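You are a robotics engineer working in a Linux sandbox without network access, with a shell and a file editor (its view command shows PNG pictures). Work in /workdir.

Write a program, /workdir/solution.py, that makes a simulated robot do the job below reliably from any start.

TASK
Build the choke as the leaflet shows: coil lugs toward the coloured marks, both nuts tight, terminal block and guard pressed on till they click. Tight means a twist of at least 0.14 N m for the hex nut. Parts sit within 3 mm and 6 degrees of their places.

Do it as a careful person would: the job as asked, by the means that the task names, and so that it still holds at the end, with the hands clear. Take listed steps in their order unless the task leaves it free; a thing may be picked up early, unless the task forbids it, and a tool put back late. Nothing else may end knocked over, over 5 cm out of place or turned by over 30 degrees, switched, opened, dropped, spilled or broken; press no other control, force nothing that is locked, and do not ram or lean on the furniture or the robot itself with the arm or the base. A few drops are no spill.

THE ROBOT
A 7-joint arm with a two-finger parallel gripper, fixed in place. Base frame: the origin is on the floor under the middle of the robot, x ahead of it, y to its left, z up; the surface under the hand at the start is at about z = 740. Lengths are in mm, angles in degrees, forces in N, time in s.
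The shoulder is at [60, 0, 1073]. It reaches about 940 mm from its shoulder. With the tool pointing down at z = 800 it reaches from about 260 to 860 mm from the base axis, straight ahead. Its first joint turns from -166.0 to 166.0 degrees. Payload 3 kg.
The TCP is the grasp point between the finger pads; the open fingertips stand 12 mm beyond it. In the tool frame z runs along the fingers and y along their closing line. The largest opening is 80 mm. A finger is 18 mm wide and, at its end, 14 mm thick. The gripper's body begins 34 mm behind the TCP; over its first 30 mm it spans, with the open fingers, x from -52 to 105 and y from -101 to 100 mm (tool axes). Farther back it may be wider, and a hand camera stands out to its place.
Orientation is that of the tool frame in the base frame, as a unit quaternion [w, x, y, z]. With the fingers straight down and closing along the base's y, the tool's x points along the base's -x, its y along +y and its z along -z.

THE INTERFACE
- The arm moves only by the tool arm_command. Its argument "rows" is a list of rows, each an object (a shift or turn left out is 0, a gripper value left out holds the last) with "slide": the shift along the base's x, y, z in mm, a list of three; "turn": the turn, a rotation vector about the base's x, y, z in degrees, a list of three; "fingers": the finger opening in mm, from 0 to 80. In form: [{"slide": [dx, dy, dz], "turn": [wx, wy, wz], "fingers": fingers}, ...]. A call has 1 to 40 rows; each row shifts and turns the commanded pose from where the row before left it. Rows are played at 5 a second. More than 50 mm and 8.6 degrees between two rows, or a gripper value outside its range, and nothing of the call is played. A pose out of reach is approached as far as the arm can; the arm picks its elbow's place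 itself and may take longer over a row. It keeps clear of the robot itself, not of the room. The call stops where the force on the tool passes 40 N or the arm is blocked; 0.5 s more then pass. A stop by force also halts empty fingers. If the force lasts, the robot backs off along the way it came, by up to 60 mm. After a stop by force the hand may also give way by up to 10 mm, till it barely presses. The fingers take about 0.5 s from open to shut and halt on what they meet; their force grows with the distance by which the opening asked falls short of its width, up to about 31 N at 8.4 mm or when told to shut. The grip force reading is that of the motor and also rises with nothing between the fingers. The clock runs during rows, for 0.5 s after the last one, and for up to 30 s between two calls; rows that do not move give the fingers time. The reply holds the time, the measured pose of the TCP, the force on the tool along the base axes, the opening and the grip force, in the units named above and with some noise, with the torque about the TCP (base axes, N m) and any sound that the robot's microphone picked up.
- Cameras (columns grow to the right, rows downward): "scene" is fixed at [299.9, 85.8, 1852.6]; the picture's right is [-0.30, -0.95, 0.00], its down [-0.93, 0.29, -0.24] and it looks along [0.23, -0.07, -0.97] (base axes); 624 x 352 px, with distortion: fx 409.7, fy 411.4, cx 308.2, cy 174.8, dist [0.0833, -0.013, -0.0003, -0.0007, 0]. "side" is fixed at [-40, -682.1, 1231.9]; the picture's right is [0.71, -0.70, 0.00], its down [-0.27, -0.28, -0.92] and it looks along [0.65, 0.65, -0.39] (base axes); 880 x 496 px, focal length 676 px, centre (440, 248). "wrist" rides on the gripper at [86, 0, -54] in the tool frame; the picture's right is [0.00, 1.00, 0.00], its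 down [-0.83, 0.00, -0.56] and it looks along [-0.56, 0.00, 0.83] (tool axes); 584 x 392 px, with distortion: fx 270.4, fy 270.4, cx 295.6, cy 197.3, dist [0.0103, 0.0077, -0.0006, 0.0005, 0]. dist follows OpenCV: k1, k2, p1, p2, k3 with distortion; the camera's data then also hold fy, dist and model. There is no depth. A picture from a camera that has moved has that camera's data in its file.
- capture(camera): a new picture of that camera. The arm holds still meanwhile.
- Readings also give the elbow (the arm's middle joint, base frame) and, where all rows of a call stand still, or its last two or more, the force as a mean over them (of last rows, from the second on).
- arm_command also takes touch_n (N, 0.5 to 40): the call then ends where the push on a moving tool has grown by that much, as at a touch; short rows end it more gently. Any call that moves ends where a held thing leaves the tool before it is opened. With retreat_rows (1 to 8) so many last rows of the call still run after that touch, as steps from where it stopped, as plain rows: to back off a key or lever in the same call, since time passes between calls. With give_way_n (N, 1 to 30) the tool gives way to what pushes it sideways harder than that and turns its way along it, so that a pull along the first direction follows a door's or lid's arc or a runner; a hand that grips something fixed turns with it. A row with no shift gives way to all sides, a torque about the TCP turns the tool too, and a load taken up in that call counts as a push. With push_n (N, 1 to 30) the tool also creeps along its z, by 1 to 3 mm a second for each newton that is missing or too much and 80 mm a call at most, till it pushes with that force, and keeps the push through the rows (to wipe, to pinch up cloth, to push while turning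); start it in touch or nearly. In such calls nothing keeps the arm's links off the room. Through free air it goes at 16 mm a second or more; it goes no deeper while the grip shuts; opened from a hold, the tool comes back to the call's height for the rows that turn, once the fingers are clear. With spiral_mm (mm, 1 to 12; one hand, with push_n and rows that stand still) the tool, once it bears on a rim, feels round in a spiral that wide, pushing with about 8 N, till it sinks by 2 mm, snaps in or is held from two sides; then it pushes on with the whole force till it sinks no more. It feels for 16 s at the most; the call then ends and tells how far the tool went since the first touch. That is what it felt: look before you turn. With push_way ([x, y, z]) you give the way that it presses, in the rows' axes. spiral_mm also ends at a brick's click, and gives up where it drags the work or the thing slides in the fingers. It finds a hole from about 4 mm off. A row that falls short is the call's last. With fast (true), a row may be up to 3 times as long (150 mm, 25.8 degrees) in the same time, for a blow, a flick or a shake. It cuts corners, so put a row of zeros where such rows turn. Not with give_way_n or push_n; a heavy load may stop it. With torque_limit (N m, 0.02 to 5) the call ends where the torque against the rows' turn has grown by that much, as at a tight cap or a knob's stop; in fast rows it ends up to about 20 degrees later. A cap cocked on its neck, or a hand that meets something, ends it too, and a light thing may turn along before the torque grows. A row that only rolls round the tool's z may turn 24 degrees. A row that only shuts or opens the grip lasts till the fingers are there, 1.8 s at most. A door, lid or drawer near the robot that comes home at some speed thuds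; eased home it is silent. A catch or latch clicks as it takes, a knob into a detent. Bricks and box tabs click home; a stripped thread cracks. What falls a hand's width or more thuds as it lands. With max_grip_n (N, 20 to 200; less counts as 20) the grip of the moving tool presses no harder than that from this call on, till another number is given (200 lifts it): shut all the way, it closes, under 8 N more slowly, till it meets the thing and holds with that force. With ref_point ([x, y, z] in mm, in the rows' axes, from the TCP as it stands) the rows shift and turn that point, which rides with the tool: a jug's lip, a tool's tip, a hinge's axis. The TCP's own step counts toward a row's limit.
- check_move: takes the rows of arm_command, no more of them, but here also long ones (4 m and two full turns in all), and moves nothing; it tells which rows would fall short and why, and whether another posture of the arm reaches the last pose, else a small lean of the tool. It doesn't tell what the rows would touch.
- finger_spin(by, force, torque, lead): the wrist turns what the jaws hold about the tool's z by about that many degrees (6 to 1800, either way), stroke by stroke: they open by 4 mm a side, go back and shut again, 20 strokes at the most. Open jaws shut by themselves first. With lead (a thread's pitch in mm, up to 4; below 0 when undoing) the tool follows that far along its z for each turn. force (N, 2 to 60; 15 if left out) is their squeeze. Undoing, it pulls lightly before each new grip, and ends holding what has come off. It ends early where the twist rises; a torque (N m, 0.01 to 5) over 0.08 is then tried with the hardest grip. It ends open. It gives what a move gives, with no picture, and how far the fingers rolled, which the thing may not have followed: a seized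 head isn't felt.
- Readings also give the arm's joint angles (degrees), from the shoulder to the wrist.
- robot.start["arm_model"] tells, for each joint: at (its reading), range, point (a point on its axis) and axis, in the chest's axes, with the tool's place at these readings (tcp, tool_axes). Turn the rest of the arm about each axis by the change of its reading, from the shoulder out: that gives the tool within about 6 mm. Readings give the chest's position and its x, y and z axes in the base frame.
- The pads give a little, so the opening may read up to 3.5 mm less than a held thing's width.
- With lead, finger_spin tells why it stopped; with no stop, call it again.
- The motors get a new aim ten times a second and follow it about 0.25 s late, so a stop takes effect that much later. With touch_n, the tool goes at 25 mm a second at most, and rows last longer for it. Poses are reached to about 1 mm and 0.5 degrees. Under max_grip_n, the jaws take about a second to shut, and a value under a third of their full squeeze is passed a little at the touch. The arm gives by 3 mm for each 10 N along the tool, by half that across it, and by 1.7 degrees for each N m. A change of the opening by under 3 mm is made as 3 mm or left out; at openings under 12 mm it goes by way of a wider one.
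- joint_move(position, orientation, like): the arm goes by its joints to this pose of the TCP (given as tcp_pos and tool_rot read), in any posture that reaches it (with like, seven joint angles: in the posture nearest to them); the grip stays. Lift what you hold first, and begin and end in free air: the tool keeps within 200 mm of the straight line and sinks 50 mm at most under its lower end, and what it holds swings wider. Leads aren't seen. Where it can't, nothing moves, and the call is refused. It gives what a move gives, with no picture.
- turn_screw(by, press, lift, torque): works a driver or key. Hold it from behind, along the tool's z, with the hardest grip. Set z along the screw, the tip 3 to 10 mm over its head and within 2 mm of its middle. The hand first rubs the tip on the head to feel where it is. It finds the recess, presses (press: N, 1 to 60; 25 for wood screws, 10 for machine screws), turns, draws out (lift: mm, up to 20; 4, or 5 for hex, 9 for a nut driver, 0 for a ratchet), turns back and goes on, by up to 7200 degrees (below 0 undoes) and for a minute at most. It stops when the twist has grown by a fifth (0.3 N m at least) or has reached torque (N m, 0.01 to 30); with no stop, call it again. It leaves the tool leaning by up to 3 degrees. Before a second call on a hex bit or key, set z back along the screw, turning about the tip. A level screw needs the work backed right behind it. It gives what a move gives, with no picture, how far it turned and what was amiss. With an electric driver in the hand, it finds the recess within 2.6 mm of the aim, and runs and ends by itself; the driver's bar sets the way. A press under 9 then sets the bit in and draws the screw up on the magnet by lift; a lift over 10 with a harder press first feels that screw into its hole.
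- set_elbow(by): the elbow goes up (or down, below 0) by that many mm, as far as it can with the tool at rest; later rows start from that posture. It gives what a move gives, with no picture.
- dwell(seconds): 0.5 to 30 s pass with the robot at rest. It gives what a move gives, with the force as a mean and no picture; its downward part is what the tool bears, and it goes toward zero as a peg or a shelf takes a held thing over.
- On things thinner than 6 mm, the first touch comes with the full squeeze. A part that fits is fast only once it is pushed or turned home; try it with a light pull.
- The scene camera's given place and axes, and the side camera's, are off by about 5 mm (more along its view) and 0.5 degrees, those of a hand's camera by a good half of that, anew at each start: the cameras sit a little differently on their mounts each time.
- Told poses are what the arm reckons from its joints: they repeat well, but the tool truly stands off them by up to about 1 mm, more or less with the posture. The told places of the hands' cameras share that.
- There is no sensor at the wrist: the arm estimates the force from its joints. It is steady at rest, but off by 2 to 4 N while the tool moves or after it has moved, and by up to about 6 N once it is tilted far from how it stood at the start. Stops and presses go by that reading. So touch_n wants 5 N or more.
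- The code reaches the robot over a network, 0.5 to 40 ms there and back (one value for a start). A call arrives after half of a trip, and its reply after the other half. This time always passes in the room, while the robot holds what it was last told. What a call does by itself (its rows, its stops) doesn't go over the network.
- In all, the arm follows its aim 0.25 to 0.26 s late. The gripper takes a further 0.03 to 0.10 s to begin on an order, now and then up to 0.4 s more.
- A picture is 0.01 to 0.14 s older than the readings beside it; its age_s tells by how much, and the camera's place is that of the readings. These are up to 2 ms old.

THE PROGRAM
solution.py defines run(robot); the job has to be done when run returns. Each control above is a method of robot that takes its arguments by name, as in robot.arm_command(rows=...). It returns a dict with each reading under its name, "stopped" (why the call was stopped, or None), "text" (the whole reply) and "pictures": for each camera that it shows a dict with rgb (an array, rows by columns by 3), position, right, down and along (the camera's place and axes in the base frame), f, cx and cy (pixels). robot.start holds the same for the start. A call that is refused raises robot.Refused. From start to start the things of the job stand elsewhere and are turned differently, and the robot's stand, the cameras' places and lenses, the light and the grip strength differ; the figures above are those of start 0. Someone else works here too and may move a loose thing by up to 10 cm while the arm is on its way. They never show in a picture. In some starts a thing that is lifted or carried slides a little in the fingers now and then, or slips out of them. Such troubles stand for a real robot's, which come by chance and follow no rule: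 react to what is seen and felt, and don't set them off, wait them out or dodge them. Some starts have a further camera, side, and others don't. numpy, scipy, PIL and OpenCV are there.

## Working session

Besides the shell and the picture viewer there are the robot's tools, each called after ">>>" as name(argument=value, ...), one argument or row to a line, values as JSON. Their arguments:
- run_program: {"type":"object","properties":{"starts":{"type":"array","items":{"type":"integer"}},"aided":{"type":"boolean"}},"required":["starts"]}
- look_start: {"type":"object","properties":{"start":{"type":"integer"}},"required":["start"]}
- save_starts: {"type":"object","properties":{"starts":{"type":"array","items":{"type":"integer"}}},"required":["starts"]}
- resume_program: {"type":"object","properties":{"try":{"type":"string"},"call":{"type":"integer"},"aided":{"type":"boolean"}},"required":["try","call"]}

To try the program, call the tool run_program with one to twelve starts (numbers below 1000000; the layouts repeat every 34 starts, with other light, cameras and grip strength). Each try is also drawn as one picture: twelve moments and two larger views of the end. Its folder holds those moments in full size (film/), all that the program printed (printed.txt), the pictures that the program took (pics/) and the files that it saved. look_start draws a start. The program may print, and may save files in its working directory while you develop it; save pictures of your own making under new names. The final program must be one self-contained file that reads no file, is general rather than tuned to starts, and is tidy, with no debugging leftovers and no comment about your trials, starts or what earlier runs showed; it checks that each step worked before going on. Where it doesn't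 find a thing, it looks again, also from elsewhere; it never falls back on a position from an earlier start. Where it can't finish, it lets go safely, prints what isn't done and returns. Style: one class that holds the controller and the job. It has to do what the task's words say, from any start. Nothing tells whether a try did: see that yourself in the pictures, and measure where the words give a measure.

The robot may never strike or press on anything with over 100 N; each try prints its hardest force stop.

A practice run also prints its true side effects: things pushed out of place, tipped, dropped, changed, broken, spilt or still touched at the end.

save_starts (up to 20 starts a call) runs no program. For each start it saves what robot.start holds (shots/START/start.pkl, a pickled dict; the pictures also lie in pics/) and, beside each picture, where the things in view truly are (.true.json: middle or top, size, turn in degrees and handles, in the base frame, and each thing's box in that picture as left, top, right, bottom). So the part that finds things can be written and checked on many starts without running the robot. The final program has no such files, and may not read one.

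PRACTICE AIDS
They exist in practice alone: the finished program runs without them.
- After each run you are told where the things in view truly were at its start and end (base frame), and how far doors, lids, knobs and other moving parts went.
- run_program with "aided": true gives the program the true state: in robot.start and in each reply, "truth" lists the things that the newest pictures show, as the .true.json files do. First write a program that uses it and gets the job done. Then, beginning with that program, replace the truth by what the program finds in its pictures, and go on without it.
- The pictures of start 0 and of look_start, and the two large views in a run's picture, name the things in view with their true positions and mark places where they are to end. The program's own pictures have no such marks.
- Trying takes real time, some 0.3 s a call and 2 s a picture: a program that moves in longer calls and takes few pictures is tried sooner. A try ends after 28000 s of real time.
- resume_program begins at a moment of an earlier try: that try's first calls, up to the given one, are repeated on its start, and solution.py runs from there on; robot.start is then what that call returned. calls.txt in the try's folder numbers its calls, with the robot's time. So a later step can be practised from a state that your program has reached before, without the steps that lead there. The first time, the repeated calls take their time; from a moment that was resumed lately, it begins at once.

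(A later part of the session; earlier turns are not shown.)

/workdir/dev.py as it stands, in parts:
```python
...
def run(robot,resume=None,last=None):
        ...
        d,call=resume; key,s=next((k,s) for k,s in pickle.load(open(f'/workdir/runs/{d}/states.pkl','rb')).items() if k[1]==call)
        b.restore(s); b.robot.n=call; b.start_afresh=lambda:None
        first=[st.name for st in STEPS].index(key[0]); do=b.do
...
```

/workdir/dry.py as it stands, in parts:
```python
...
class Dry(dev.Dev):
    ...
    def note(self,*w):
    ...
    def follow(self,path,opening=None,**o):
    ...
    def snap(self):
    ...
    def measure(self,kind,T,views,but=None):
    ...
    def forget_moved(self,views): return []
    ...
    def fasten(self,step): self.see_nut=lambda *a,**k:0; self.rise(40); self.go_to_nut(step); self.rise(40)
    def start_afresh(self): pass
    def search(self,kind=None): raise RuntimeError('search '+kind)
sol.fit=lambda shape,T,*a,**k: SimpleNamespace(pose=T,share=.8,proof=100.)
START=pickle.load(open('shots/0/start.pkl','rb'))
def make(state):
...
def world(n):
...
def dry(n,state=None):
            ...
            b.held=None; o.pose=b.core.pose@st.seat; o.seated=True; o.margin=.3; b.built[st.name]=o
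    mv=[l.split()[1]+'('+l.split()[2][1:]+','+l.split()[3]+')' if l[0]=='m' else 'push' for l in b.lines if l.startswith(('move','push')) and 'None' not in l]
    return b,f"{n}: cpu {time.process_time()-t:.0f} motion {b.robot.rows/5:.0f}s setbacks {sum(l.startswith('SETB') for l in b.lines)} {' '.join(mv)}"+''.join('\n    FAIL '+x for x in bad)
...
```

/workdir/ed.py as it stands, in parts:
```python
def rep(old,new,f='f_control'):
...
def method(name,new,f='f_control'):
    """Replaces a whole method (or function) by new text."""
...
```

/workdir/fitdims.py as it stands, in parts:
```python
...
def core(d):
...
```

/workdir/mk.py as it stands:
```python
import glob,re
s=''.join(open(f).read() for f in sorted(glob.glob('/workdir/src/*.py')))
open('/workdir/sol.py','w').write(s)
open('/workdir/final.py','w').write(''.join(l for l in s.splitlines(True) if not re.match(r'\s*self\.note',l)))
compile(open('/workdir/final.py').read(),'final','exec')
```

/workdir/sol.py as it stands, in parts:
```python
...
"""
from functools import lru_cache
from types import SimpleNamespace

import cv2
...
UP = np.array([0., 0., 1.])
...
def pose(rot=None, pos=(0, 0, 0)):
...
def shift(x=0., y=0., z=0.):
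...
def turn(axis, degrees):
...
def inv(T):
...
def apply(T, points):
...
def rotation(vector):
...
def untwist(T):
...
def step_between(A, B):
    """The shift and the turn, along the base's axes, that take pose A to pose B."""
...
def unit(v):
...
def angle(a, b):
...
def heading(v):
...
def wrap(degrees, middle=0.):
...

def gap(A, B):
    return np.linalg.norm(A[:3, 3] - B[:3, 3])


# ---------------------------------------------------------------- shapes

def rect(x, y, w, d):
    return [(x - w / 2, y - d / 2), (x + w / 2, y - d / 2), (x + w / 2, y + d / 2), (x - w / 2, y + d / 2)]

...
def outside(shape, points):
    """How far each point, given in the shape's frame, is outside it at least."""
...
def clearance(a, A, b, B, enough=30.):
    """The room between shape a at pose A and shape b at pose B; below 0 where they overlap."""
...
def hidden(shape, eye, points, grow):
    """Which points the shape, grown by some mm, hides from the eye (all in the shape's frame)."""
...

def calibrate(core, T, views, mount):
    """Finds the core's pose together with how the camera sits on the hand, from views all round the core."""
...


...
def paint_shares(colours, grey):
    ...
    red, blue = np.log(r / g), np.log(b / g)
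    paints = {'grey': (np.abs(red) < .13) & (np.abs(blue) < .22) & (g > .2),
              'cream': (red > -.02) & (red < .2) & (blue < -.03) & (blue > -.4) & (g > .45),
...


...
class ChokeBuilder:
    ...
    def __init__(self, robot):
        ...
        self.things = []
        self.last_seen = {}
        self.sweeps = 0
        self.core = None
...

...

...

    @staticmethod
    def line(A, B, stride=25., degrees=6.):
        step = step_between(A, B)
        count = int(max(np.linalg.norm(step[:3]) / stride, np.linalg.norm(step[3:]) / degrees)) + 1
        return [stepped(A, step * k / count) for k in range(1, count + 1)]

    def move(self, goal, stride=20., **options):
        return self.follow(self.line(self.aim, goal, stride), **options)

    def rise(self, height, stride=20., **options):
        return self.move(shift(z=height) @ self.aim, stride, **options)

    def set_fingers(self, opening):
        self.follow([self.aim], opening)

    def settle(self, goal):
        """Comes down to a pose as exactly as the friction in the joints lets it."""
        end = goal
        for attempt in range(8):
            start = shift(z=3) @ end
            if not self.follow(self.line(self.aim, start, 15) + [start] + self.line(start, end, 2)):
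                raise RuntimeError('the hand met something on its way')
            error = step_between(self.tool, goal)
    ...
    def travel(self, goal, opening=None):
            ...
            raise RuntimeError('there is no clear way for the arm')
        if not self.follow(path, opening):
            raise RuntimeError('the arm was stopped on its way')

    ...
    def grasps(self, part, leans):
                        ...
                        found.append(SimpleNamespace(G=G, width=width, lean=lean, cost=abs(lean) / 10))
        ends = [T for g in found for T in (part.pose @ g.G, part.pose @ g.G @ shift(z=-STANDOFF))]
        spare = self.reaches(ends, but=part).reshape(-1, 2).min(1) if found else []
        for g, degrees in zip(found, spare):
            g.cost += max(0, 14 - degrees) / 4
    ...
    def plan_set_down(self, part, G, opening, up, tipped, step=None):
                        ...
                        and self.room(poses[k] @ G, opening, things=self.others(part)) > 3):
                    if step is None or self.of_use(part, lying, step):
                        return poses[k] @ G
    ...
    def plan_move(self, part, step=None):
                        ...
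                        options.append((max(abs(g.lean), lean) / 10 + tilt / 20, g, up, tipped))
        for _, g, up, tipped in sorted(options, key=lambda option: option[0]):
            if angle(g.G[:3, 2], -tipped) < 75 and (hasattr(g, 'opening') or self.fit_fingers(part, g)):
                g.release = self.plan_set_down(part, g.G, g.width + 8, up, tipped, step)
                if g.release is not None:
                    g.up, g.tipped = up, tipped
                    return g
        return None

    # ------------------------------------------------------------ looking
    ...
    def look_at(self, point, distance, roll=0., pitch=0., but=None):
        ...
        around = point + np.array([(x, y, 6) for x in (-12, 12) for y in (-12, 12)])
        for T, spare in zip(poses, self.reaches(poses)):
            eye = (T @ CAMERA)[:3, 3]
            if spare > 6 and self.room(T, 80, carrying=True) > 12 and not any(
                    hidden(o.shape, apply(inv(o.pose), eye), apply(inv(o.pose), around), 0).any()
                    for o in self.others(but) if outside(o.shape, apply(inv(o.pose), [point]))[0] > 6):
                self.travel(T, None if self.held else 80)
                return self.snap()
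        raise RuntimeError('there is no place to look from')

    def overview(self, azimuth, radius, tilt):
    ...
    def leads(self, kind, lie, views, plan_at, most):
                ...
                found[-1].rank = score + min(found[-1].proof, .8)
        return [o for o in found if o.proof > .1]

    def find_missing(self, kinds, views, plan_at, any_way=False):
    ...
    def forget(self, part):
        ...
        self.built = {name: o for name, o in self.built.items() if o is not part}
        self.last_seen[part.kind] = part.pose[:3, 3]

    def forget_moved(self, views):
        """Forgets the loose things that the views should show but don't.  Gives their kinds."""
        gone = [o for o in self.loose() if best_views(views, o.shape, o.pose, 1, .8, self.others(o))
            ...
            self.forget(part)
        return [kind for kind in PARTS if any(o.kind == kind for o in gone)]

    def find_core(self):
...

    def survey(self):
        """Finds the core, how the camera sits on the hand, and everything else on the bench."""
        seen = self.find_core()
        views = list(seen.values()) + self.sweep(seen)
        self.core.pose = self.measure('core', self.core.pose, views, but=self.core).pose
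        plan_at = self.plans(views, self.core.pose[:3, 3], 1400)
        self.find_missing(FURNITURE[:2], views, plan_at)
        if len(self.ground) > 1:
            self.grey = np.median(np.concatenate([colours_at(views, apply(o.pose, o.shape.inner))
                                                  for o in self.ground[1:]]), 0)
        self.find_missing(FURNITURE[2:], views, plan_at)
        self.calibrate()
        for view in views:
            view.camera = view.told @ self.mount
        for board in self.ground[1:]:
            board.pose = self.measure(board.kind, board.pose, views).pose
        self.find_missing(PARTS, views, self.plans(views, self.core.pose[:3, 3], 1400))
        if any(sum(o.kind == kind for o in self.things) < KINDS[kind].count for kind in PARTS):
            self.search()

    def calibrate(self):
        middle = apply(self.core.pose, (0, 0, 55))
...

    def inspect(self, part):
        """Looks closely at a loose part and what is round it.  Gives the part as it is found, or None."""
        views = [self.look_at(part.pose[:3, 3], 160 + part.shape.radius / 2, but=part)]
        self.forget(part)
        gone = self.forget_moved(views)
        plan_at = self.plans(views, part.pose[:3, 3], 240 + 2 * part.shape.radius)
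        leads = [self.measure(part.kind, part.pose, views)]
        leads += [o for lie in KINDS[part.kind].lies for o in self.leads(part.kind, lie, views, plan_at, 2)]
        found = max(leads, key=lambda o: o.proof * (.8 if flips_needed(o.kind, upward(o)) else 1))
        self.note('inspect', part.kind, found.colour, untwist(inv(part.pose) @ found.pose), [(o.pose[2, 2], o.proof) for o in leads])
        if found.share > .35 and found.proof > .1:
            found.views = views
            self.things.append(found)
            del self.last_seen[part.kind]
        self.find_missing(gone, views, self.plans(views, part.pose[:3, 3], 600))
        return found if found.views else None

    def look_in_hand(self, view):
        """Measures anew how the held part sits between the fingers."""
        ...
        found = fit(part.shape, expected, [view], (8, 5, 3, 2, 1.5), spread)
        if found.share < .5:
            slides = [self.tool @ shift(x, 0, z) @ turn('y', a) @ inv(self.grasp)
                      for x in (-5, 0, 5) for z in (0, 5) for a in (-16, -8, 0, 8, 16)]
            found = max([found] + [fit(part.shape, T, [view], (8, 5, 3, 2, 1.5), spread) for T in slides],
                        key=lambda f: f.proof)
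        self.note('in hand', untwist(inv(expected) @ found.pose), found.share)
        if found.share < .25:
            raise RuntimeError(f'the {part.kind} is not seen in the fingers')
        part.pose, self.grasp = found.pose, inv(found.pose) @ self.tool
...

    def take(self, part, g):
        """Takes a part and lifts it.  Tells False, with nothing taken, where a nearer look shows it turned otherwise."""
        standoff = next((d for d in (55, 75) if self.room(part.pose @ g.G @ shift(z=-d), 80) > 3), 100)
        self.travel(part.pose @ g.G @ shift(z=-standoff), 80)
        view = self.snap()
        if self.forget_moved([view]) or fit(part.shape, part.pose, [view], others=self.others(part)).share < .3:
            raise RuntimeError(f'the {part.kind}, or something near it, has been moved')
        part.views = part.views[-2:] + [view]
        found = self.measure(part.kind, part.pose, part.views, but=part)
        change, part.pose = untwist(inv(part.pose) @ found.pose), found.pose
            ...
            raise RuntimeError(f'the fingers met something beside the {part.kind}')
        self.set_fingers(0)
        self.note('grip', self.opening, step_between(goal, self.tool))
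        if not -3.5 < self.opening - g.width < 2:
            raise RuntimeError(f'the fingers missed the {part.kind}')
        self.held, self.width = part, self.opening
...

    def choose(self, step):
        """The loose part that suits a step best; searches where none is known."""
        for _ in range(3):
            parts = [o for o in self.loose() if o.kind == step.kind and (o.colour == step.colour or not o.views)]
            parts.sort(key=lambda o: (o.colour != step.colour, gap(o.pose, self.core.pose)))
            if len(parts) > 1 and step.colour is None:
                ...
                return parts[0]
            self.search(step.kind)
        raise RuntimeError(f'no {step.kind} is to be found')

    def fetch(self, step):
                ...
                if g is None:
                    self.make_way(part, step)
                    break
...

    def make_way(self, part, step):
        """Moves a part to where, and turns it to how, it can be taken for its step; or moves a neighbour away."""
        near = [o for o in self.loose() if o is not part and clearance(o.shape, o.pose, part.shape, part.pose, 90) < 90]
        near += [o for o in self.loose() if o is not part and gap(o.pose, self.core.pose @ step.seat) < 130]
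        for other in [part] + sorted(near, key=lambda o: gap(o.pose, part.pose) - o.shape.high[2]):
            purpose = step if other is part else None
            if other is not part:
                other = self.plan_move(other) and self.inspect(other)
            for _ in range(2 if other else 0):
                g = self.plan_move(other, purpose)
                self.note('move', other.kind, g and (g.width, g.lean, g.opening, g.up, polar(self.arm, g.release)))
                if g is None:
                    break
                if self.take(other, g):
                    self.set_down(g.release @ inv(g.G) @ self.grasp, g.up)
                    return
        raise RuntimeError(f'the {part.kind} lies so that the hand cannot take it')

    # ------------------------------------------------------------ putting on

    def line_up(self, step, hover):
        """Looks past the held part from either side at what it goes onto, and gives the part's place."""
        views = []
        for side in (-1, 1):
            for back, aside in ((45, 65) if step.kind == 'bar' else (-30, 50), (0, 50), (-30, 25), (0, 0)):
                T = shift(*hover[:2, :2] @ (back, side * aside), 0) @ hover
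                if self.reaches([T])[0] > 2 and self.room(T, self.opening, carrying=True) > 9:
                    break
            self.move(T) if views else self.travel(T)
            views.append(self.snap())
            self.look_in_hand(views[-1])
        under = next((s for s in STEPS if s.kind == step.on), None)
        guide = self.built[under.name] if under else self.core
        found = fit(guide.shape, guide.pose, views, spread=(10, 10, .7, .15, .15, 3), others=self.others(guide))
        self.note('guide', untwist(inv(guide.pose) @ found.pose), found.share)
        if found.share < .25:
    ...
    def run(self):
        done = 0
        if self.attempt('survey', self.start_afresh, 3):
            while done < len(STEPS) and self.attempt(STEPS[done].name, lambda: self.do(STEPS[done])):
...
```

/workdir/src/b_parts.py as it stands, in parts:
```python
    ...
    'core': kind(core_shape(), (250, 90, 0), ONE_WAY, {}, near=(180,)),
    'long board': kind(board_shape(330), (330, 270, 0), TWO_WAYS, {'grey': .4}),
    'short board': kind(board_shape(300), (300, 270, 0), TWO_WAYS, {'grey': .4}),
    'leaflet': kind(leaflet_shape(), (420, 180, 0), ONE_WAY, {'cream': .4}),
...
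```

View /workdir/v/a.png

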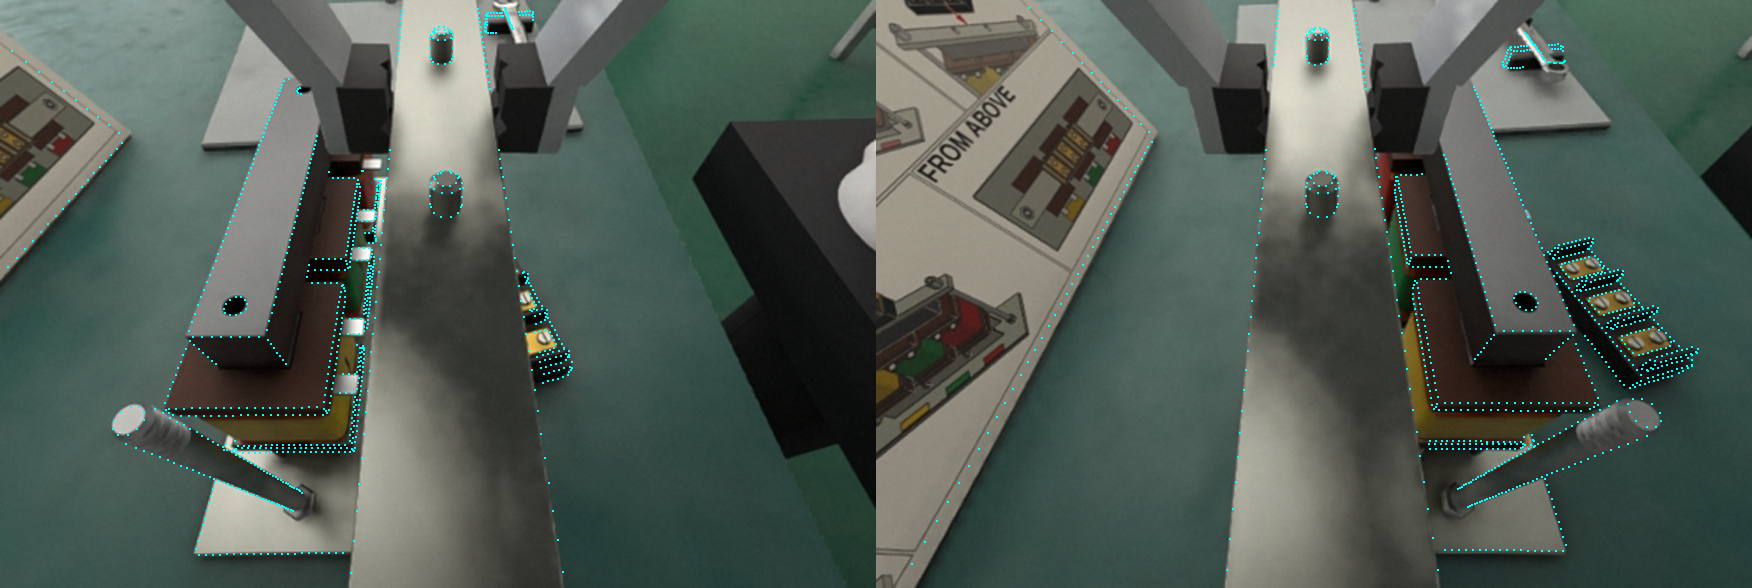

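```bash
cd /workdir && python - <<'EOF'
from ed import *
rep("        self.last_seen = {}\n","        self.lost = []\n")
rep("""        if not self.follow(path, opening):
            raise RuntimeError('the arm was stopped on its way')""","""        if not self.follow(path + [goal], opening):
            raise RuntimeError('the arm was stopped on its way')""")
rep("""        self.follow([self.aim], opening)

""","""        self.follow([self.aim], opening)

    def grip(self, width):
        \"\"\"Shuts the fingers, again if a jolt halts them.  Tells whether they squeeze something of about that width.\"\"\"
        any(self.follow([self.aim], 0) for _ in range(3))
        self.note('grip', self.opening, self.reply['grasp_force'])
        return -3.5 < self.opening - width < 2.5 and self.reply['grasp_force'] > 10

""")
rep("""        ends = [T for g in found for T in (part.pose @ g.G, part.pose @ g.G @ shift(z=-STANDOFF))]
        spare = self.reaches(ends, but=part).reshape(-1, 2).min(1) if found else []
""","""        ends = [T for g in found for T in (part.pose @ g.G, part.pose @ g.G @ shift(z=-STANDOFF),
                                           shift(z=STANDOFF) @ part.pose @ g.G)]
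        spare = self.reaches(ends, but=part).reshape(-1, 3).min(1) if found else []
""")
method('of_use','''
    @staticmethod
    def supposing(part, lying, plan):
        """What a function would plan if a part lay in a certain pose."""
        now, part.pose = part.pose, lying
        result = plan()
        part.pose = now
        return result

    def plan_use(self, part, step):
        return self.plan_move(part, step) if flips_needed(part.kind, upward(part)) else self.plan_direct(part, step)
''')
rep("if step is None or self.of_use(part, lying, step):","if step is None or self.supposing(part, lying, lambda: self.plan_use(part, step)):")
rep("""        for _, g, up, tipped in sorted(options, key=lambda option: option[0]):
            if angle(g.G[:3, 2], -tipped) < 75 and (hasattr(g, 'opening') or self.fit_fingers(part, g)):
                g.release = self.plan_set_down(part, g.G, g.width + 8, up, tipped, step)
                if g.release is not None:
                    g.up, g.tipped = up, tipped
                    return g
        return None
""","""        usable = ((g, up, tipped) for _, g, up, tipped in sorted(options, key=lambda option: option[0])
                  if angle(g.G[:3, 2], -tipped) < 75 and (hasattr(g, 'opening') or self.fit_fingers(part, g)))
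        for g, g.up, tipped in islice(usable, 12):
            g.release = self.plan_set_down(part, g.G, g.width + 8, g.up, tipped, step)
            if g.release is not None:
                return g
        return None

    def can_slide(self, part, way):
        \"\"\"Whether a part, slid along a level vector, meets neither a board's edge nor another thing.\"\"\"
        least = [min(4, clearance(part.shape, part.pose, o.shape, o.pose) - .5) for o in self.others(part)]
        for share in np.linspace(0, 1, int(np.linalg.norm(way) / 10) + 2)[1:]:
            T = shift(*share * way) @ part.pose
            points = apply(T, part.shape.frame)
            if ((ground_level(self.ground, points) > points[:, 2] + 3).any()
                    or any(clearance(part.shape, T, o.shape, o.pose) < room for o, room in zip(self.others(part), least))):
                return False
        return 280 < polar(self.arm, T)[1]

    def pushes(self, part, way):
        \"\"\"Poses of the shut fingers just behind a part, for pushing it along a level vector.\"\"\"
        body, ahead = apply(part.pose, part.shape.solids[0 if part.kind != 'coil' else 2]), unit(way)
        behind = part.pose[:3, 3] + ahead * ((apply(part.pose, part.shape.corners) - part.pose[:3, 3]) @ ahead).min()
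        if part.kind == 'collar':
            body = apply(part.pose, part.shape.corners)
        poses = []
        for lean in (0, -15, 15, -30, 30):
            for a in (0, 180, 90, 270):
                R = turn('z', heading(way) + a) @ DOWN @ turn('y', lean)
                tips = apply(R, np.concatenate(fingers(0).solids[:2]))
                low = lowest_point(tips)
                T = shift(*behind - low - ahead * (((tips - low) @ ahead).max() + 4)) @ R
                track = np.concatenate([tips + T[:3, 3] + share * way for share in (0, .25, .5, .75, 1)])
                level = ground_level(self.ground, track).max() + 2
                if level + 3 < body[:, 2].max() - np.ptp(np.sort(body[:, 2])[len(body) // 2:]) / 2:
                    poses.append(shift(z=level - behind[2]) @ T)
        return poses

    def drags(self, part, opening):
        \"\"\"Poses of the fingertips on top of a part, for dragging it.\"\"\"
        top = apply(part.pose, upward(part) * KINDS[part.kind].half)
        turned = [turn('z', heading(top - self.arm.points[0]) + a) @ DOWN @ turn('y', lean)
                  for lean in (0, -20, 20, -35, 35, -48, 48) for a in range(0, 360, 30)]
        return [shift(*top - lowest_point(apply(R, fingers(opening).corners))) @ R for R in turned]

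    def plan_slide(self, part, step):
        \"\"\"A way to slide a part, pushing or else dragging it, to where it can be taken; or None.\"\"\"
        axes = [unit(side * axis * (1, 1, 0)) for axis in part.pose[:3, :3].T for side in (1, -1) if abs(axis[2]) < .5]
        inward = unit((self.arm.points[0] - part.pose[:3, 3]) * (1, 1, 0))
        options = [(False, length, d) for length in (25, 50, 80, 115) for d in axes]
        options += [(True, length, rotation(a * UP) @ inward) for length in (25, 50, 80, 115)
                    for a in (0, 40, -40, 90, -90, 135, -135, 180) if part.kind != 'guard']
        for pressed, length, direction in options:
            way = direction * (length * (1.25 if pressed else 1) + 12)
            opening = 14 if pressed and part.kind != 'nut' else 0
            starts = self.drags(part, opening) if pressed else self.pushes(part, way)
            if starts and self.can_slide(part, way) and self.supposing(
                    part, shift(*direction * length) @ part.pose, lambda: self.plan_move(part, step)):
                stations = [shift(z=STANDOFF), shift(z=25), shift(), shift(*way / 2), shift(*way), shift(*way + 30 * UP)]
                spare = self.reaches([S @ T for T in starts for S in stations], part).reshape(len(starts), -1).min(1)
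                for T, degrees in zip(starts, spare):
                    if degrees > 3 and all(self.room(S @ T, opening, but=part) > 0 for S in stations):
                        return SimpleNamespace(start=T, way=way, opening=opening, pressed=pressed)
        return None
""")
rep("from functools import lru_cache\n","from functools import lru_cache\nfrom itertools import islice\n",'a_geometry')
rep("""def gap(A, B):
    return np.linalg.norm(A[:3, 3] - B[:3, 3])
""","""def gap(A, B):
    return np.linalg.norm(A[:3, 3] - B[:3, 3])


def lowest_point(corners):
    \"\"\"The middle of the lowest face, edge or corner.\"\"\"
    return corners[corners[:, 2] < corners[:, 2].min() + .1].mean(0)
""",'a_geometry')
# looking
rep("""        for T, spare in zip(poses, self.reaches(poses)):
            eye = (T @ CAMERA)[:3, 3]
            if spare > 6 and self.room(T, 80, carrying=True) > 12 and not any(
                    hidden(o.shape, apply(inv(o.pose), eye), apply(inv(o.pose), around), 0).any()
                    for o in self.others(but) if outside(o.shape, apply(inv(o.pose), [point]))[0] > 6):
                self.travel(T, None if self.held else 80)
                return self.snap()
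        raise RuntimeError('there is no place to look from')
""","""        screens = [o for o in self.others(but) if outside(o.shape, apply(inv(o.pose), [point]))[0] > 6]
        poses = [T for T, spare in zip(poses, self.reaches(poses)) if spare > 6]
        for must_clear in (screens, []):
            for T in poses:
                if self.room(T, 80, carrying=True) > 12 and not any(
                        hidden(o.shape, apply(inv(o.pose) @ T, CAMERA[:3, 3]), apply(inv(o.pose), around), 0).any()
                        for o in must_clear):
                    self.travel(T, None if self.held else 80)
                    return self.snap()
        raise RuntimeError('there is no place to look from')
""")
rep("        return [o for o in found if o.proof > .1]\n","        return [o for o in found if o.proof > (.2 if len(views) > 2 and kind != 'core' else .11)]\n")
rep("""        self.last_seen[part.kind] = part.pose[:3, 3]
""","""        self.lost.append(part)
""")
rep("""Forgets the loose things that the views should show but don't.  Gives their kinds.""","""Forgets the loose parts that the views should show but don't.  Tells whether there were any.""")
rep("        return [kind for kind in PARTS if any(o.kind == kind for o in gone)]\n","        return bool(gone)\n")
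method('survey','''
    def survey(self):
        """Finds the core, how the camera sits on the hand, and everything else on the bench."""
        self.ground, self.things = self.ground[:1], []
        seen = self.find_core()
        views = list(seen.values()) + self.sweep(seen)
        self.core.pose = self.measure('core', self.core.pose, views, but=self.core).pose
        self.calibrate(views, views)
        plan_at = self.plans(views, self.core.pose[:3, 3], 1400)
        self.find_missing(FURNITURE[:2], views, plan_at)
        if len(self.ground) > 1:
            self.grey = np.median(np.concatenate([colours_at(views, apply(o.pose, o.shape.inner))
                                                  for o in self.ground[1:]]), 0)
        self.find_missing(FURNITURE[2:], views, plan_at)
        middle = apply(self.core.pose, (0, 0, 55))
        self.calibrate([self.look_at(middle, distance, roll, pitch, but=self.core) for distance, roll, pitch in
                        ((240, -70, 0), (230, -30, 25), (260, 0, -10), (230, 40, 25), (240, 80, 0))], views)
        self.find_missing(PARTS, views, self.plans(views, self.core.pose[:3, 3], 1400))
        if len(self.ground + self.things) <= sum(spec.count for spec in KINDS.values()):
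            self.search_bench()
''')
method('calibrate','''
    def calibrate(self, views, earlier):
        """Measures how the camera sits on the hand from views of the core, and corrects some earlier views."""
        T, mount, share = calibrate(self.core.shape, self.core.pose, views, self.mount)
        self.note('calibrated', untwist(mount), untwist(T), share, self.grey)
        if share < .3:
            raise RuntimeError('the core is not where it seemed to be')
        self.core.pose, self.mount = T, mount
        for view in earlier:
            view.camera = view.told @ mount
''')
method('search','''
    def search_bench(self):
        views = self.sweep()
        self.forget_moved(views)
        self.find_missing(FURNITURE + PARTS, views, self.plans(views, self.core.pose[:3, 3], 1500), any_way=True)
        self.lost = []

    def search_lost(self):
        """Looks round the places where parts were that have slipped or been moved."""
        while self.lost:
            middle = np.r_[self.lost[0].pose[:2, 3], self.bench + 10]
            views = [self.look_at(middle, 290, roll, 15, but=self.core) for roll in (-60, 0, 60)]
            self.forget_moved(views)
            self.find_missing(PARTS, views, self.plans(views, middle, 600), any_way=True)
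            self.lost = [o for o in self.lost if np.linalg.norm(o.pose[:2, 3] - middle[:2]) > 80]
''')
method('inspect','''
    def inspect(self, part):
        """Looks closely at a loose part and what is round it.  Gives the part as it is found, or None."""
        views = [self.look_at(part.pose[:3, 3], 160 + part.shape.radius / 2, but=part)]
        self.forget(part)
        self.forget_moved(views)
        plan_at = self.plans(views, part.pose[:3, 3], 240 + 2 * part.shape.radius)
        leads = [self.measure(part.kind, part.pose, views)]
        leads += [o for lie in KINDS[part.kind].lies for o in self.leads(part.kind, lie, views, plan_at, 2)]
        found = max(leads, key=lambda o: o.proof * (.8 if flips_needed(o.kind, upward(o)) else 1))
        self.note('inspect', part.kind, found.colour, untwist(inv(part.pose) @ found.pose), found.share, [(o.pose[2, 2], o.proof) for o in sorted(leads, key=lambda o: -o.proof)[:4]])
        if found.share > .35 and found.proof > .11:
            found.views = views
            self.things.append(found)
            self.lost = [o for o in self.lost if o is not part]
        self.search_lost()
        return found if any(o is found for o in self.things) else None
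''')
rep("""        if found.share < .5:
            slides = [self.tool @ shift(x, 0, z) @ turn('y', a) @ inv(self.grasp)
                      for x in (-5, 0, 5) for z in (0, 5) for a in (-16, -8, 0, 8, 16)]
            found = max([found] + [fit(part.shape, T, [view], (8, 5, 3, 2, 1.5), spread) for T in slides],
                        key=lambda f: f.proof)
""","""        if found.share < .5:
            slides = [self.tool @ shift(x, 0, z) @ turn('y', a) @ inv(self.grasp)
                      for x in (-5, 0, 5) for z in (0, 5) for a in (-16, -8, 0, 8, 16)]
            found = max([found] + [fit(part.shape, T, [view], (8, 5, 3, 2, 1.5), spread) for T in slides],
                        key=lambda f: f.proof)
        found = max([found] + [fit(part.shape, shift(*x * self.tool[:3, 0]) @ found.pose, [view], spread=spread)
                               for x in (-2.2, 2.2)], key=lambda f: f.proof)
""")
rep("""        standoff = next((d for d in (55, 75) if self.room(part.pose @ g.G @ shift(z=-d), 80) > 3), 100)
        self.travel(part.pose @ g.G @ shift(z=-standoff), 80)
        view = self.snap()
        if self.forget_moved([view]) or fit(part.shape, part.pose, [view], others=self.others(part)).share < .3:
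            raise RuntimeError(f'the {part.kind}, or something near it, has been moved')
        part.views = part.views[-2:] + [view]
""","""        above = part.pose @ g.G @ shift(z=-STANDOFF)
        self.travel(above, 80 if self.room(above, 80) > 0 else g.opening)
        self.check_still_there(part)
""")
rep("""    def take(self, part, g):
""","""    def check_still_there(self, part):
        view = self.snap()
        if self.forget_moved([view]) or fit(part.shape, part.pose, [view], others=self.others(part)).share < .3:
            raise RuntimeError(f'the {part.kind}, or something near it, has been moved')
        part.views = part.views[-2:] + [view]

    def take(self, part, g):
""")
rep("""        self.set_fingers(0)
        self.note('grip', self.opening, step_between(goal, self.tool))
        if not -3.5 < self.opening - g.width < 2:
""","""        if not self.grip(g.width):
""")
rep("""        self.set_fingers(0)
        self.note('grip', self.opening, self.reply['joint angles'][6])
        if not 10 < self.opening < 16:
""","""        if not self.grip(13.5):
""")
rep("""    def choose(self, step):
        \"\"\"The loose part that suits a step best; searches where none is known.\"\"\"
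        for _ in range(3):
            parts = [o for o in self.loose() if o.kind == step.kind and (o.colour == step.colour or not o.views)]
""","""    def slide(self, part, plan):
        \"\"\"Slides a part over the ground, pushed from behind or dragged under the fingertips.\"\"\"
        self.travel(shift(z=STANDOFF) @ plan.start, plan.opening)
        self.check_still_there(part)
        if plan.pressed:
            self.move(shift(z=16) @ plan.start, 10)
            self.move(shift(z=-5) @ plan.start, 2, touch_n=6)
            self.follow(self.line(self.aim, shift(*plan.way) @ self.aim, 4), push_n=TOUCH, push_way=(-UP).tolist())
            self.aim = self.tool
        elif self.move(plan.start, 5, touch_n=TOUCH):
            self.move(shift(*plan.way) @ plan.start, 5, touch_n=18)
            self.move(shift(*-4 * unit(plan.way)) @ self.aim)
        slid = shift(*self.tool[:2, 3] - plan.start[:2, 3], 0) @ part.pose
        part.pose, part.views = lay_down(part.shape, slid, self.ground), []
        self.rise(30, 10)

    def choose(self, step):
        \"\"\"The loose part that suits a step best; searches where none is known.\"\"\"
        self.search_lost()
        for _ in range(3):
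            parts = [o for o in self.loose() if o.kind == step.kind and (o.colour == step.colour or not o.views)]
""")
rep("            self.search(step.kind)\n","            self.search_bench()\n")
method('make_way','''
    def make_way(self, part, step):
        """Moves a part to where, and turns it to how, it can be taken for its step; or moves a neighbour away."""
        _, width, at = KINDS[step.kind].grips[0]
        seat_free = self.way_on(step, shift(*at + PAD_MIDDLE * UP) @ DOWN, width + 8, but=part)
        spot = part.pose if seat_free else self.core.pose @ step.seat
        near = sorted((o for o in self.loose() if o is not part and gap(o.pose, spot) < o.shape.radius + 150),
                      key=lambda o: gap(o.pose, spot) - o.shape.high[2])
        if seat_free and self.rearrange(part, step):
            return
        for other in near:
            if self.plan_move(other) or self.plan_slide(other, None):
                other = self.inspect(other)
                if other is None or self.rearrange(other, None):
                    return
        raise RuntimeError(f'the {part.kind} lies so that the hand cannot take it')

    def rearrange(self, part, step):
        """Sets a part down on free ground, or at least slides it to where it can be taken.  Tells whether it did."""
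        for _ in range(2):
            g = self.plan_move(part, step)
            self.note('move', part.kind, g and (g.width, g.lean, g.opening, g.up, polar(self.arm, g.release)))
            if g and self.take(part, g):
                self.set_down(g.release @ inv(g.G) @ self.grasp, g.up)
                return True
        plan = self.plan_slide(part, step)
        self.note('push', part.kind, plan and (plan.pressed, plan.way, polar(self.arm, plan.start)))
        if plan:
            self.slide(part, plan)
        return plan is not None
''')
rep("""            self.move(T) if views else self.travel(T)
""","""            self.follow(self.line(self.aim, T, 20) + [T]) if views else self.travel(T)
""")
rep("""        found = fit(guide.shape, guide.pose, views, spread=(10, 10, .7, .15, .15, 3), others=self.others(guide))
""","""        spread = (10, 10, .7, .15, .15, 3) if under else (10, 10, .3, .01, .01, .01)
        found = fit(guide.shape, guide.pose, views, spread=spread, others=self.others(guide))
""")
method('start_afresh','')
rep("self.attempt('survey', self.start_afresh, 3)","self.attempt('survey', self.survey, 3)")
rep("(330, 270, 0), TWO_WAYS, {'grey': .4})","(330, 270, 0), TWO_WAYS, {'pale': .6})",'b_parts')
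rep("(300, 270, 0), TWO_WAYS, {'grey': .4})","(300, 270, 0), TWO_WAYS, {'pale': .6})",'b_parts')
rep("""    paints = {'grey':""","""    paints = {'pale': (np.abs(red) < .22) & (np.abs(blue) < .35) & (g > .3),
              'grey':""",'d_search')
EOF
sed -i 's/b.start_afresh=lambda:None/b.survey=lambda:None/' dev.py
python - <<'EOF'
s=open('/workdir/dry.py').read()
s=s.replace("    def start_afresh(self): pass\n    def search(self,kind=None): raise RuntimeError('search '+kind)\n","    def search_bench(self): raise RuntimeError('search')\n    def search_lost(self): pass\n    def slide(self,part,plan):\n        p=part.pose; super().slide(part,plan)\n        if plan.pressed: part.pose=lay_down(part.shape,shift(*.85*plan.way)@p,self.ground)\n")
s=s.replace("else 'push' for l","else ('DRAG ' if 'True' in l else 'PUSH ')+l.split()[1] for l")
open('/workdir/dry.py','w').write(s)
import pickle,os
os.remove('/workdir/v/state14.pkl')
EOF
python mk.py;  export OMP_NUM_THREADS=1 OPENBLAS_NUM_THREADS=1; timeout 570 python dry.py 1,2,3,5,13,14,15,17,21,23,25,26,27,28,30,31,32
```

```text
1: cpu 7 motion 456s setbacks 0 PUSH yoke bar(24,-10)
2: cpu 10 motion 425s setbacks 2 DRAG block
    FAIL nut at the red end: the nut lies so that the hand cannot take it r=369 in core [-75. 207.   6.] up [0. 0. 1.]
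3: cpu 8 motion 528s setbacks 0 coil(48,-18) PUSH bar bar(24,18) guard(33,10)
5: cpu 8 motion 493s setbacks 0 collar(50,-10) PUSH block block(32,25)
13: cpu 8 motion 434s setbacks 2 coil(48,55)
    FAIL clamp bar: the bar lies so that the hand cannot take it r=876 in core [388. 118.   4.] up [0. 0. 1.]
14: cpu 9 motion 491s setbacks 2 coil(48,0) collar(50,32) yoke(22,32) yoke(24,62)
    FAIL nut at the red end: the nut lies so that the hand cannot take it r=574 in core [-52. 339.  14.] up [0. 0. 1.]
15: cpu 9 motion 552s setbacks 2 coil(59,-25) collar(50,0) bar(24,-18) guard(33,-25) PUSH block block(32,25)
    FAIL nut at the red end: the nut lies so that the hand cannot take it r=682 in core [ 58. 189.   6.] up [0. 0. 1.]
17: cpu 9 motion 462s setbacks 2 PUSH yoke block(32,0) guard(33,18)
    FAIL nut at the red end: the nut lies so that the hand cannot take it r=344 in core [ 122. -155.    6.] up [0. 0. 1.]
21: cpu 9 motion 498s setbacks 1 collar(50,39) block(32,18)
23: cpu 8 motion 435s setbacks 4 guard(33,10) PUSH block
    FAIL nut at the yellow end: the nut lies so that the hand cannot take it r=300 in core [  25. -200.    6.] up [0. 0. 1.]
    FAIL nut at the red end: the nut lies so that the hand cannot take it r=363 in core [ 104. -156.    6.] up [0. 0. 1.]
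25: cpu 14 motion 488s setbacks 4 coil(48,0) collar(50,25) collar(50,-10) guard(33,-18)
    FAIL nut at the red end: the nut lies so that the hand cannot take it r=483 in core [141. 307.  14.] up [0. 0. 1.]
    FAIL terminal block: the block lies so that the hand cannot take it r=659 in core [-87. 245.  13.] up [0. 0. 1.]
26: cpu 10 motion 470s setbacks 2 coil(59,-25) DRAG collar guard(33,10)
    FAIL nut at the red end: the nut lies so that the hand cannot take it r=852 in core [362. 214.   8.] up [0. 0. 1.]
27: cpu 15 motion 480s setbacks 4 coil(59,18) PUSH block block(32,-18)
    FAIL nut at the red end: the nut lies so that the hand cannot take it r=814 in core [-261.  226.    6.] up [0. 0. 1.]
    FAIL terminal guard: the guard lies so that the hand cannot take it r=456 in core [ 92. 139.  15.] up [0. 0. 1.]
28: cpu 7 motion 381s setbacks 6 guard(33,-18)
    FAIL upper collar at the red mark: search
    FAIL clamp bar: the bar lies so that the hand cannot take it r=619 in core [146. 131.   9.] up [0. 0. 1.]
    FAIL nut at the red end: the nut lies so that the hand cannot take it r=655 in core [343. 141.   7.] up [-0.  1.  0.]
30: cpu 8 motion 482s setbacks 2 PUSH guard guard(33,0) block(32,0)
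    FAIL nut at the red end: the nut lies so that the hand cannot take it r=390 in core [ 181. -195.    5.] up [-0.  1.  0.]
31: cpu 9 motion 514s setbacks 0 coil(48,-10) collar(50,0) DRAG bar guard(33,25)
32: cpu 10 motion 485s setbacks 2 coil(48,0) DRAG block block(32,10)
    FAIL nut at the red end: the nut lies so that the hand cannot take it r=349 in core [ 75. -80.   6.] up [0. 0. 1.]
```

```bash
cd /workdir && python - <<'EOF'
from ed import *
rep("""        _, width, at = KINDS[step.kind].grips[0]
        seat_free = self.way_on(step, shift(*at + PAD_MIDDLE * UP) @ DOWN, width + 8, but=part)
""","""        (_, width, at), half = KINDS[step.kind].grips[0], KINDS[step.kind].half
        usual = shift(*at[:2], max(at[2] + PAD_MIDDLE, FINGERTIP + 2 - half[2])) @ DOWN
        seat_free = self.way_on(step, usual, width + 8, but=part)
""")
EOF
python mk.py; cat > why.py <<'EOF'
from dry import *
def upto(n,k):
    b=make(world(n))
    for st in STEPS[:k]:
        P=[o for o in b.things if o.kind==st.kind and not o.seated and o.colour==st.colour]; o=P[0] if P else thing(st.kind,np.eye(4))
        if not P: b.things.append(o)
        o.pose=b.core.pose@st.seat; o.seated=True; o.margin=.3; b.built[st.name]=o
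    return b,STEPS[k],next(o for o in b.loose() if o.kind==STEPS[k].kind)
if __name__=='__main__':
  for a in sys.argv[1:]:
    b,st,part=upto(*map(int,a.split(':'))); print(a,part.kind,'tilt',angle(part.pose[:3,2],UP).round(),'z',part.pose[2,3].round(),'rel heading',wrap(heading(part.pose[:3,0])-polar(b.arm,part.pose)[0]).round())
    axes=[unit(s*ax*(1,1,0)) for ax in part.pose[:3,:3].T for s in(1,-1) if abs(ax[2])<.5]; inward=unit((b.arm.points[0]-part.pose[:3,3])*(1,1,0))
    for pressed,d in [(0,d) for d in axes]+[(1,rotation(a*UP)@inward) for a in (0,40,-40,90,-90)]:
        out=[]
        for L in (25,50,80,115):
            way=d*(L*(1.25 if pressed else 1)+12); S=b.drags(part,14) if pressed else b.pushes(part,way)
            sp=b.reaches(S,part) if S else []
            rm=max([b.room(T,14*pressed,but=part) for T,s in zip(S,sp) if s>3],default=-99)
            out.append(f"{len(S)}/{rm:.0f}/{'slide' if b.can_slide(part,way) else '-'}/{'ok' if b.supposing(part,shift(*d*L)@part.pose,lambda:b.plan_move(part,st)) else '-'}")
        print('  ',pressed,(part.pose[:3,:3].T@d).round(1),*out)
EOF
export OMP_NUM_THREADS=1 OPENBLAS_NUM_THREADS=1; timeout 500 python why.py 13:10 25:13 28:10 32:13
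```

```text
13:10 bar tilt 0.0 z 744.0 rel heading -97.0
   0 [ 1. -0.  0.] 20/-99/slide/- 20/-99/slide/- 20/-99/slide/- 20/-99/slide/-
   0 [-1.  0.  0.] 20/1/-/- 20/1/-/- 20/1/-/- 20/1/-/-
   0 [0. 1. 0.] 20/1/slide/- 20/1/slide/- 20/1/slide/- 20/1/slide/-
   0 [-0. -1.  0.] 20/-99/-/- 20/-99/-/- 20/-99/-/- 0/-99/-/-
   1 [ 0.1 -1.   0. ] 84/7/-/- 84/7/-/- 84/7/-/- 84/7/-/-
   1 [ 0.7 -0.7  0. ] 84/7/-/- 84/7/-/- 84/7/-/- 84/7/-/-
   1 [-0.5 -0.8  0. ] 84/7/-/- 84/7/-/- 84/7/-/- 84/7/-/ok
   1 [1.  0.1 0. ] 84/7/slide/- 84/7/slide/- 84/7/slide/- 84/7/slide/-
   1 [-1.  -0.1  0. ] 84/7/-/- 84/7/-/- 84/7/-/- 84/7/-/-
25:13 block tilt 19.0 z 752.0 rel heading 110.0
   0 [ 1. -0. -0.] 20/6/slide/- 20/6/slide/- 20/6/slide/- 20/6/slide/-
   0 [-1.  0.  0.] 20/5/slide/- 20/5/slide/- 20/5/slide/- 20/5/slide/-
   0 [-0.   0.9 -0.3] 20/9/-/ok 20/9/-/- 20/9/-/- 20/9/-/-
   0 [ 0.  -0.9  0.3] 20/1/slide/- 20/1/slide/- 20/1/-/- 20/1/-/-
   1 [ 0.3  0.9 -0.3] 84/10/-/ok 84/10/-/- 84/10/-/- 84/10/-/-
   1 [-0.3  0.9 -0.3] 84/10/-/ok 84/10/-/- 84/10/-/- 84/10/-/-
   1 [ 0.9  0.5 -0.2] 84/10/-/- 84/10/-/ok 84/10/-/- 84/10/-/-
   1 [-0.9  0.3 -0.1] 84/10/-/- 84/10/-/- 84/10/-/ok 84/10/-/-
   1 [ 0.9 -0.3  0.1] 84/10/slide/- 84/10/slide/- 84/10/slide/- 84/10/slide/-
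28:10 bar tilt 28.0 z 751.0 rel heading 105.0
   0 [1. 0. 0.] 20/1/slide/- 20/1/slide/- 20/9/slide/- 20/9/slide/-
   0 [-1. -0. -0.] 20/1/slide/- 20/1/slide/- 20/1/slide/- 20/9/slide/-
   0 [ 0.   0.9 -0.5] 20/9/-/- 20/9/-/- 20/9/-/- 20/9/-/-
   0 [-0.  -0.9  0.5] 20/1/slide/- 20/1/slide/- 20/1/-/- 20/1/-/-
   1 [ 0.3  0.9 -0.5] 84/10/-/- 84/10/-/- 84/10/-/- 84/10/-/-
   1 [-0.4  0.8 -0.4] 84/10/-/- 84/10/-/- 84/10/-/- 84/10/-/-
   1 [ 0.8  0.5 -0.3] 84/10/-/- 84/10/-/- 84/10/-/- 84/10/-/-
   1 [-1.   0.2 -0.1] 84/10/slide/- 84/10/-/- 84/10/-/- 84/10/-/-
   1 [ 1.  -0.2  0.1] 84/10/slide/- 84/10/slide/- 84/10/slide/- 84/10/slide/-
32:13 block tilt 1.0 z 747.0 rel heading 93.0
   0 [ 1.  0. -0.] 20/-11/slide/- 20/-11/slide/ok 20/-11/slide/ok 20/-11/-/ok
   0 [-1. -0.  0.] 20/1/slide/- 20/1/slide/- 20/1/slide/- 20/1/slide/-
   0 [0. 1. 0.] 20/-13/slide/ok 20/-13/-/ok 20/-13/-/ok 20/-13/-/-
   0 [-0. -1. -0.] 20/1/-/- 20/1/-/- 20/1/-/- 20/1/-/-
   1 [0.1 1.  0. ] 84/14/slide/ok 84/14/-/ok 84/14/-/ok 84/14/-/-
   1 [-0.6  0.8  0. ] 84/14/slide/- 84/14/-/ok 84/14/-/ok 84/14/-/ok
   1 [ 0.7  0.7 -0. ] 84/14/slide/ok 84/14/-/ok 84/14/-/ok 84/14/-/ok
   1 [-1.   0.1  0. ] 84/14/slide/- 84/14/slide/- 84/14/slide/- 84/14/-/-
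   1 [ 1.  -0.1 -0. ] 84/14/slide/- 84/14/slide/ok 84/14/slide/ok 84/14/-/ok
```

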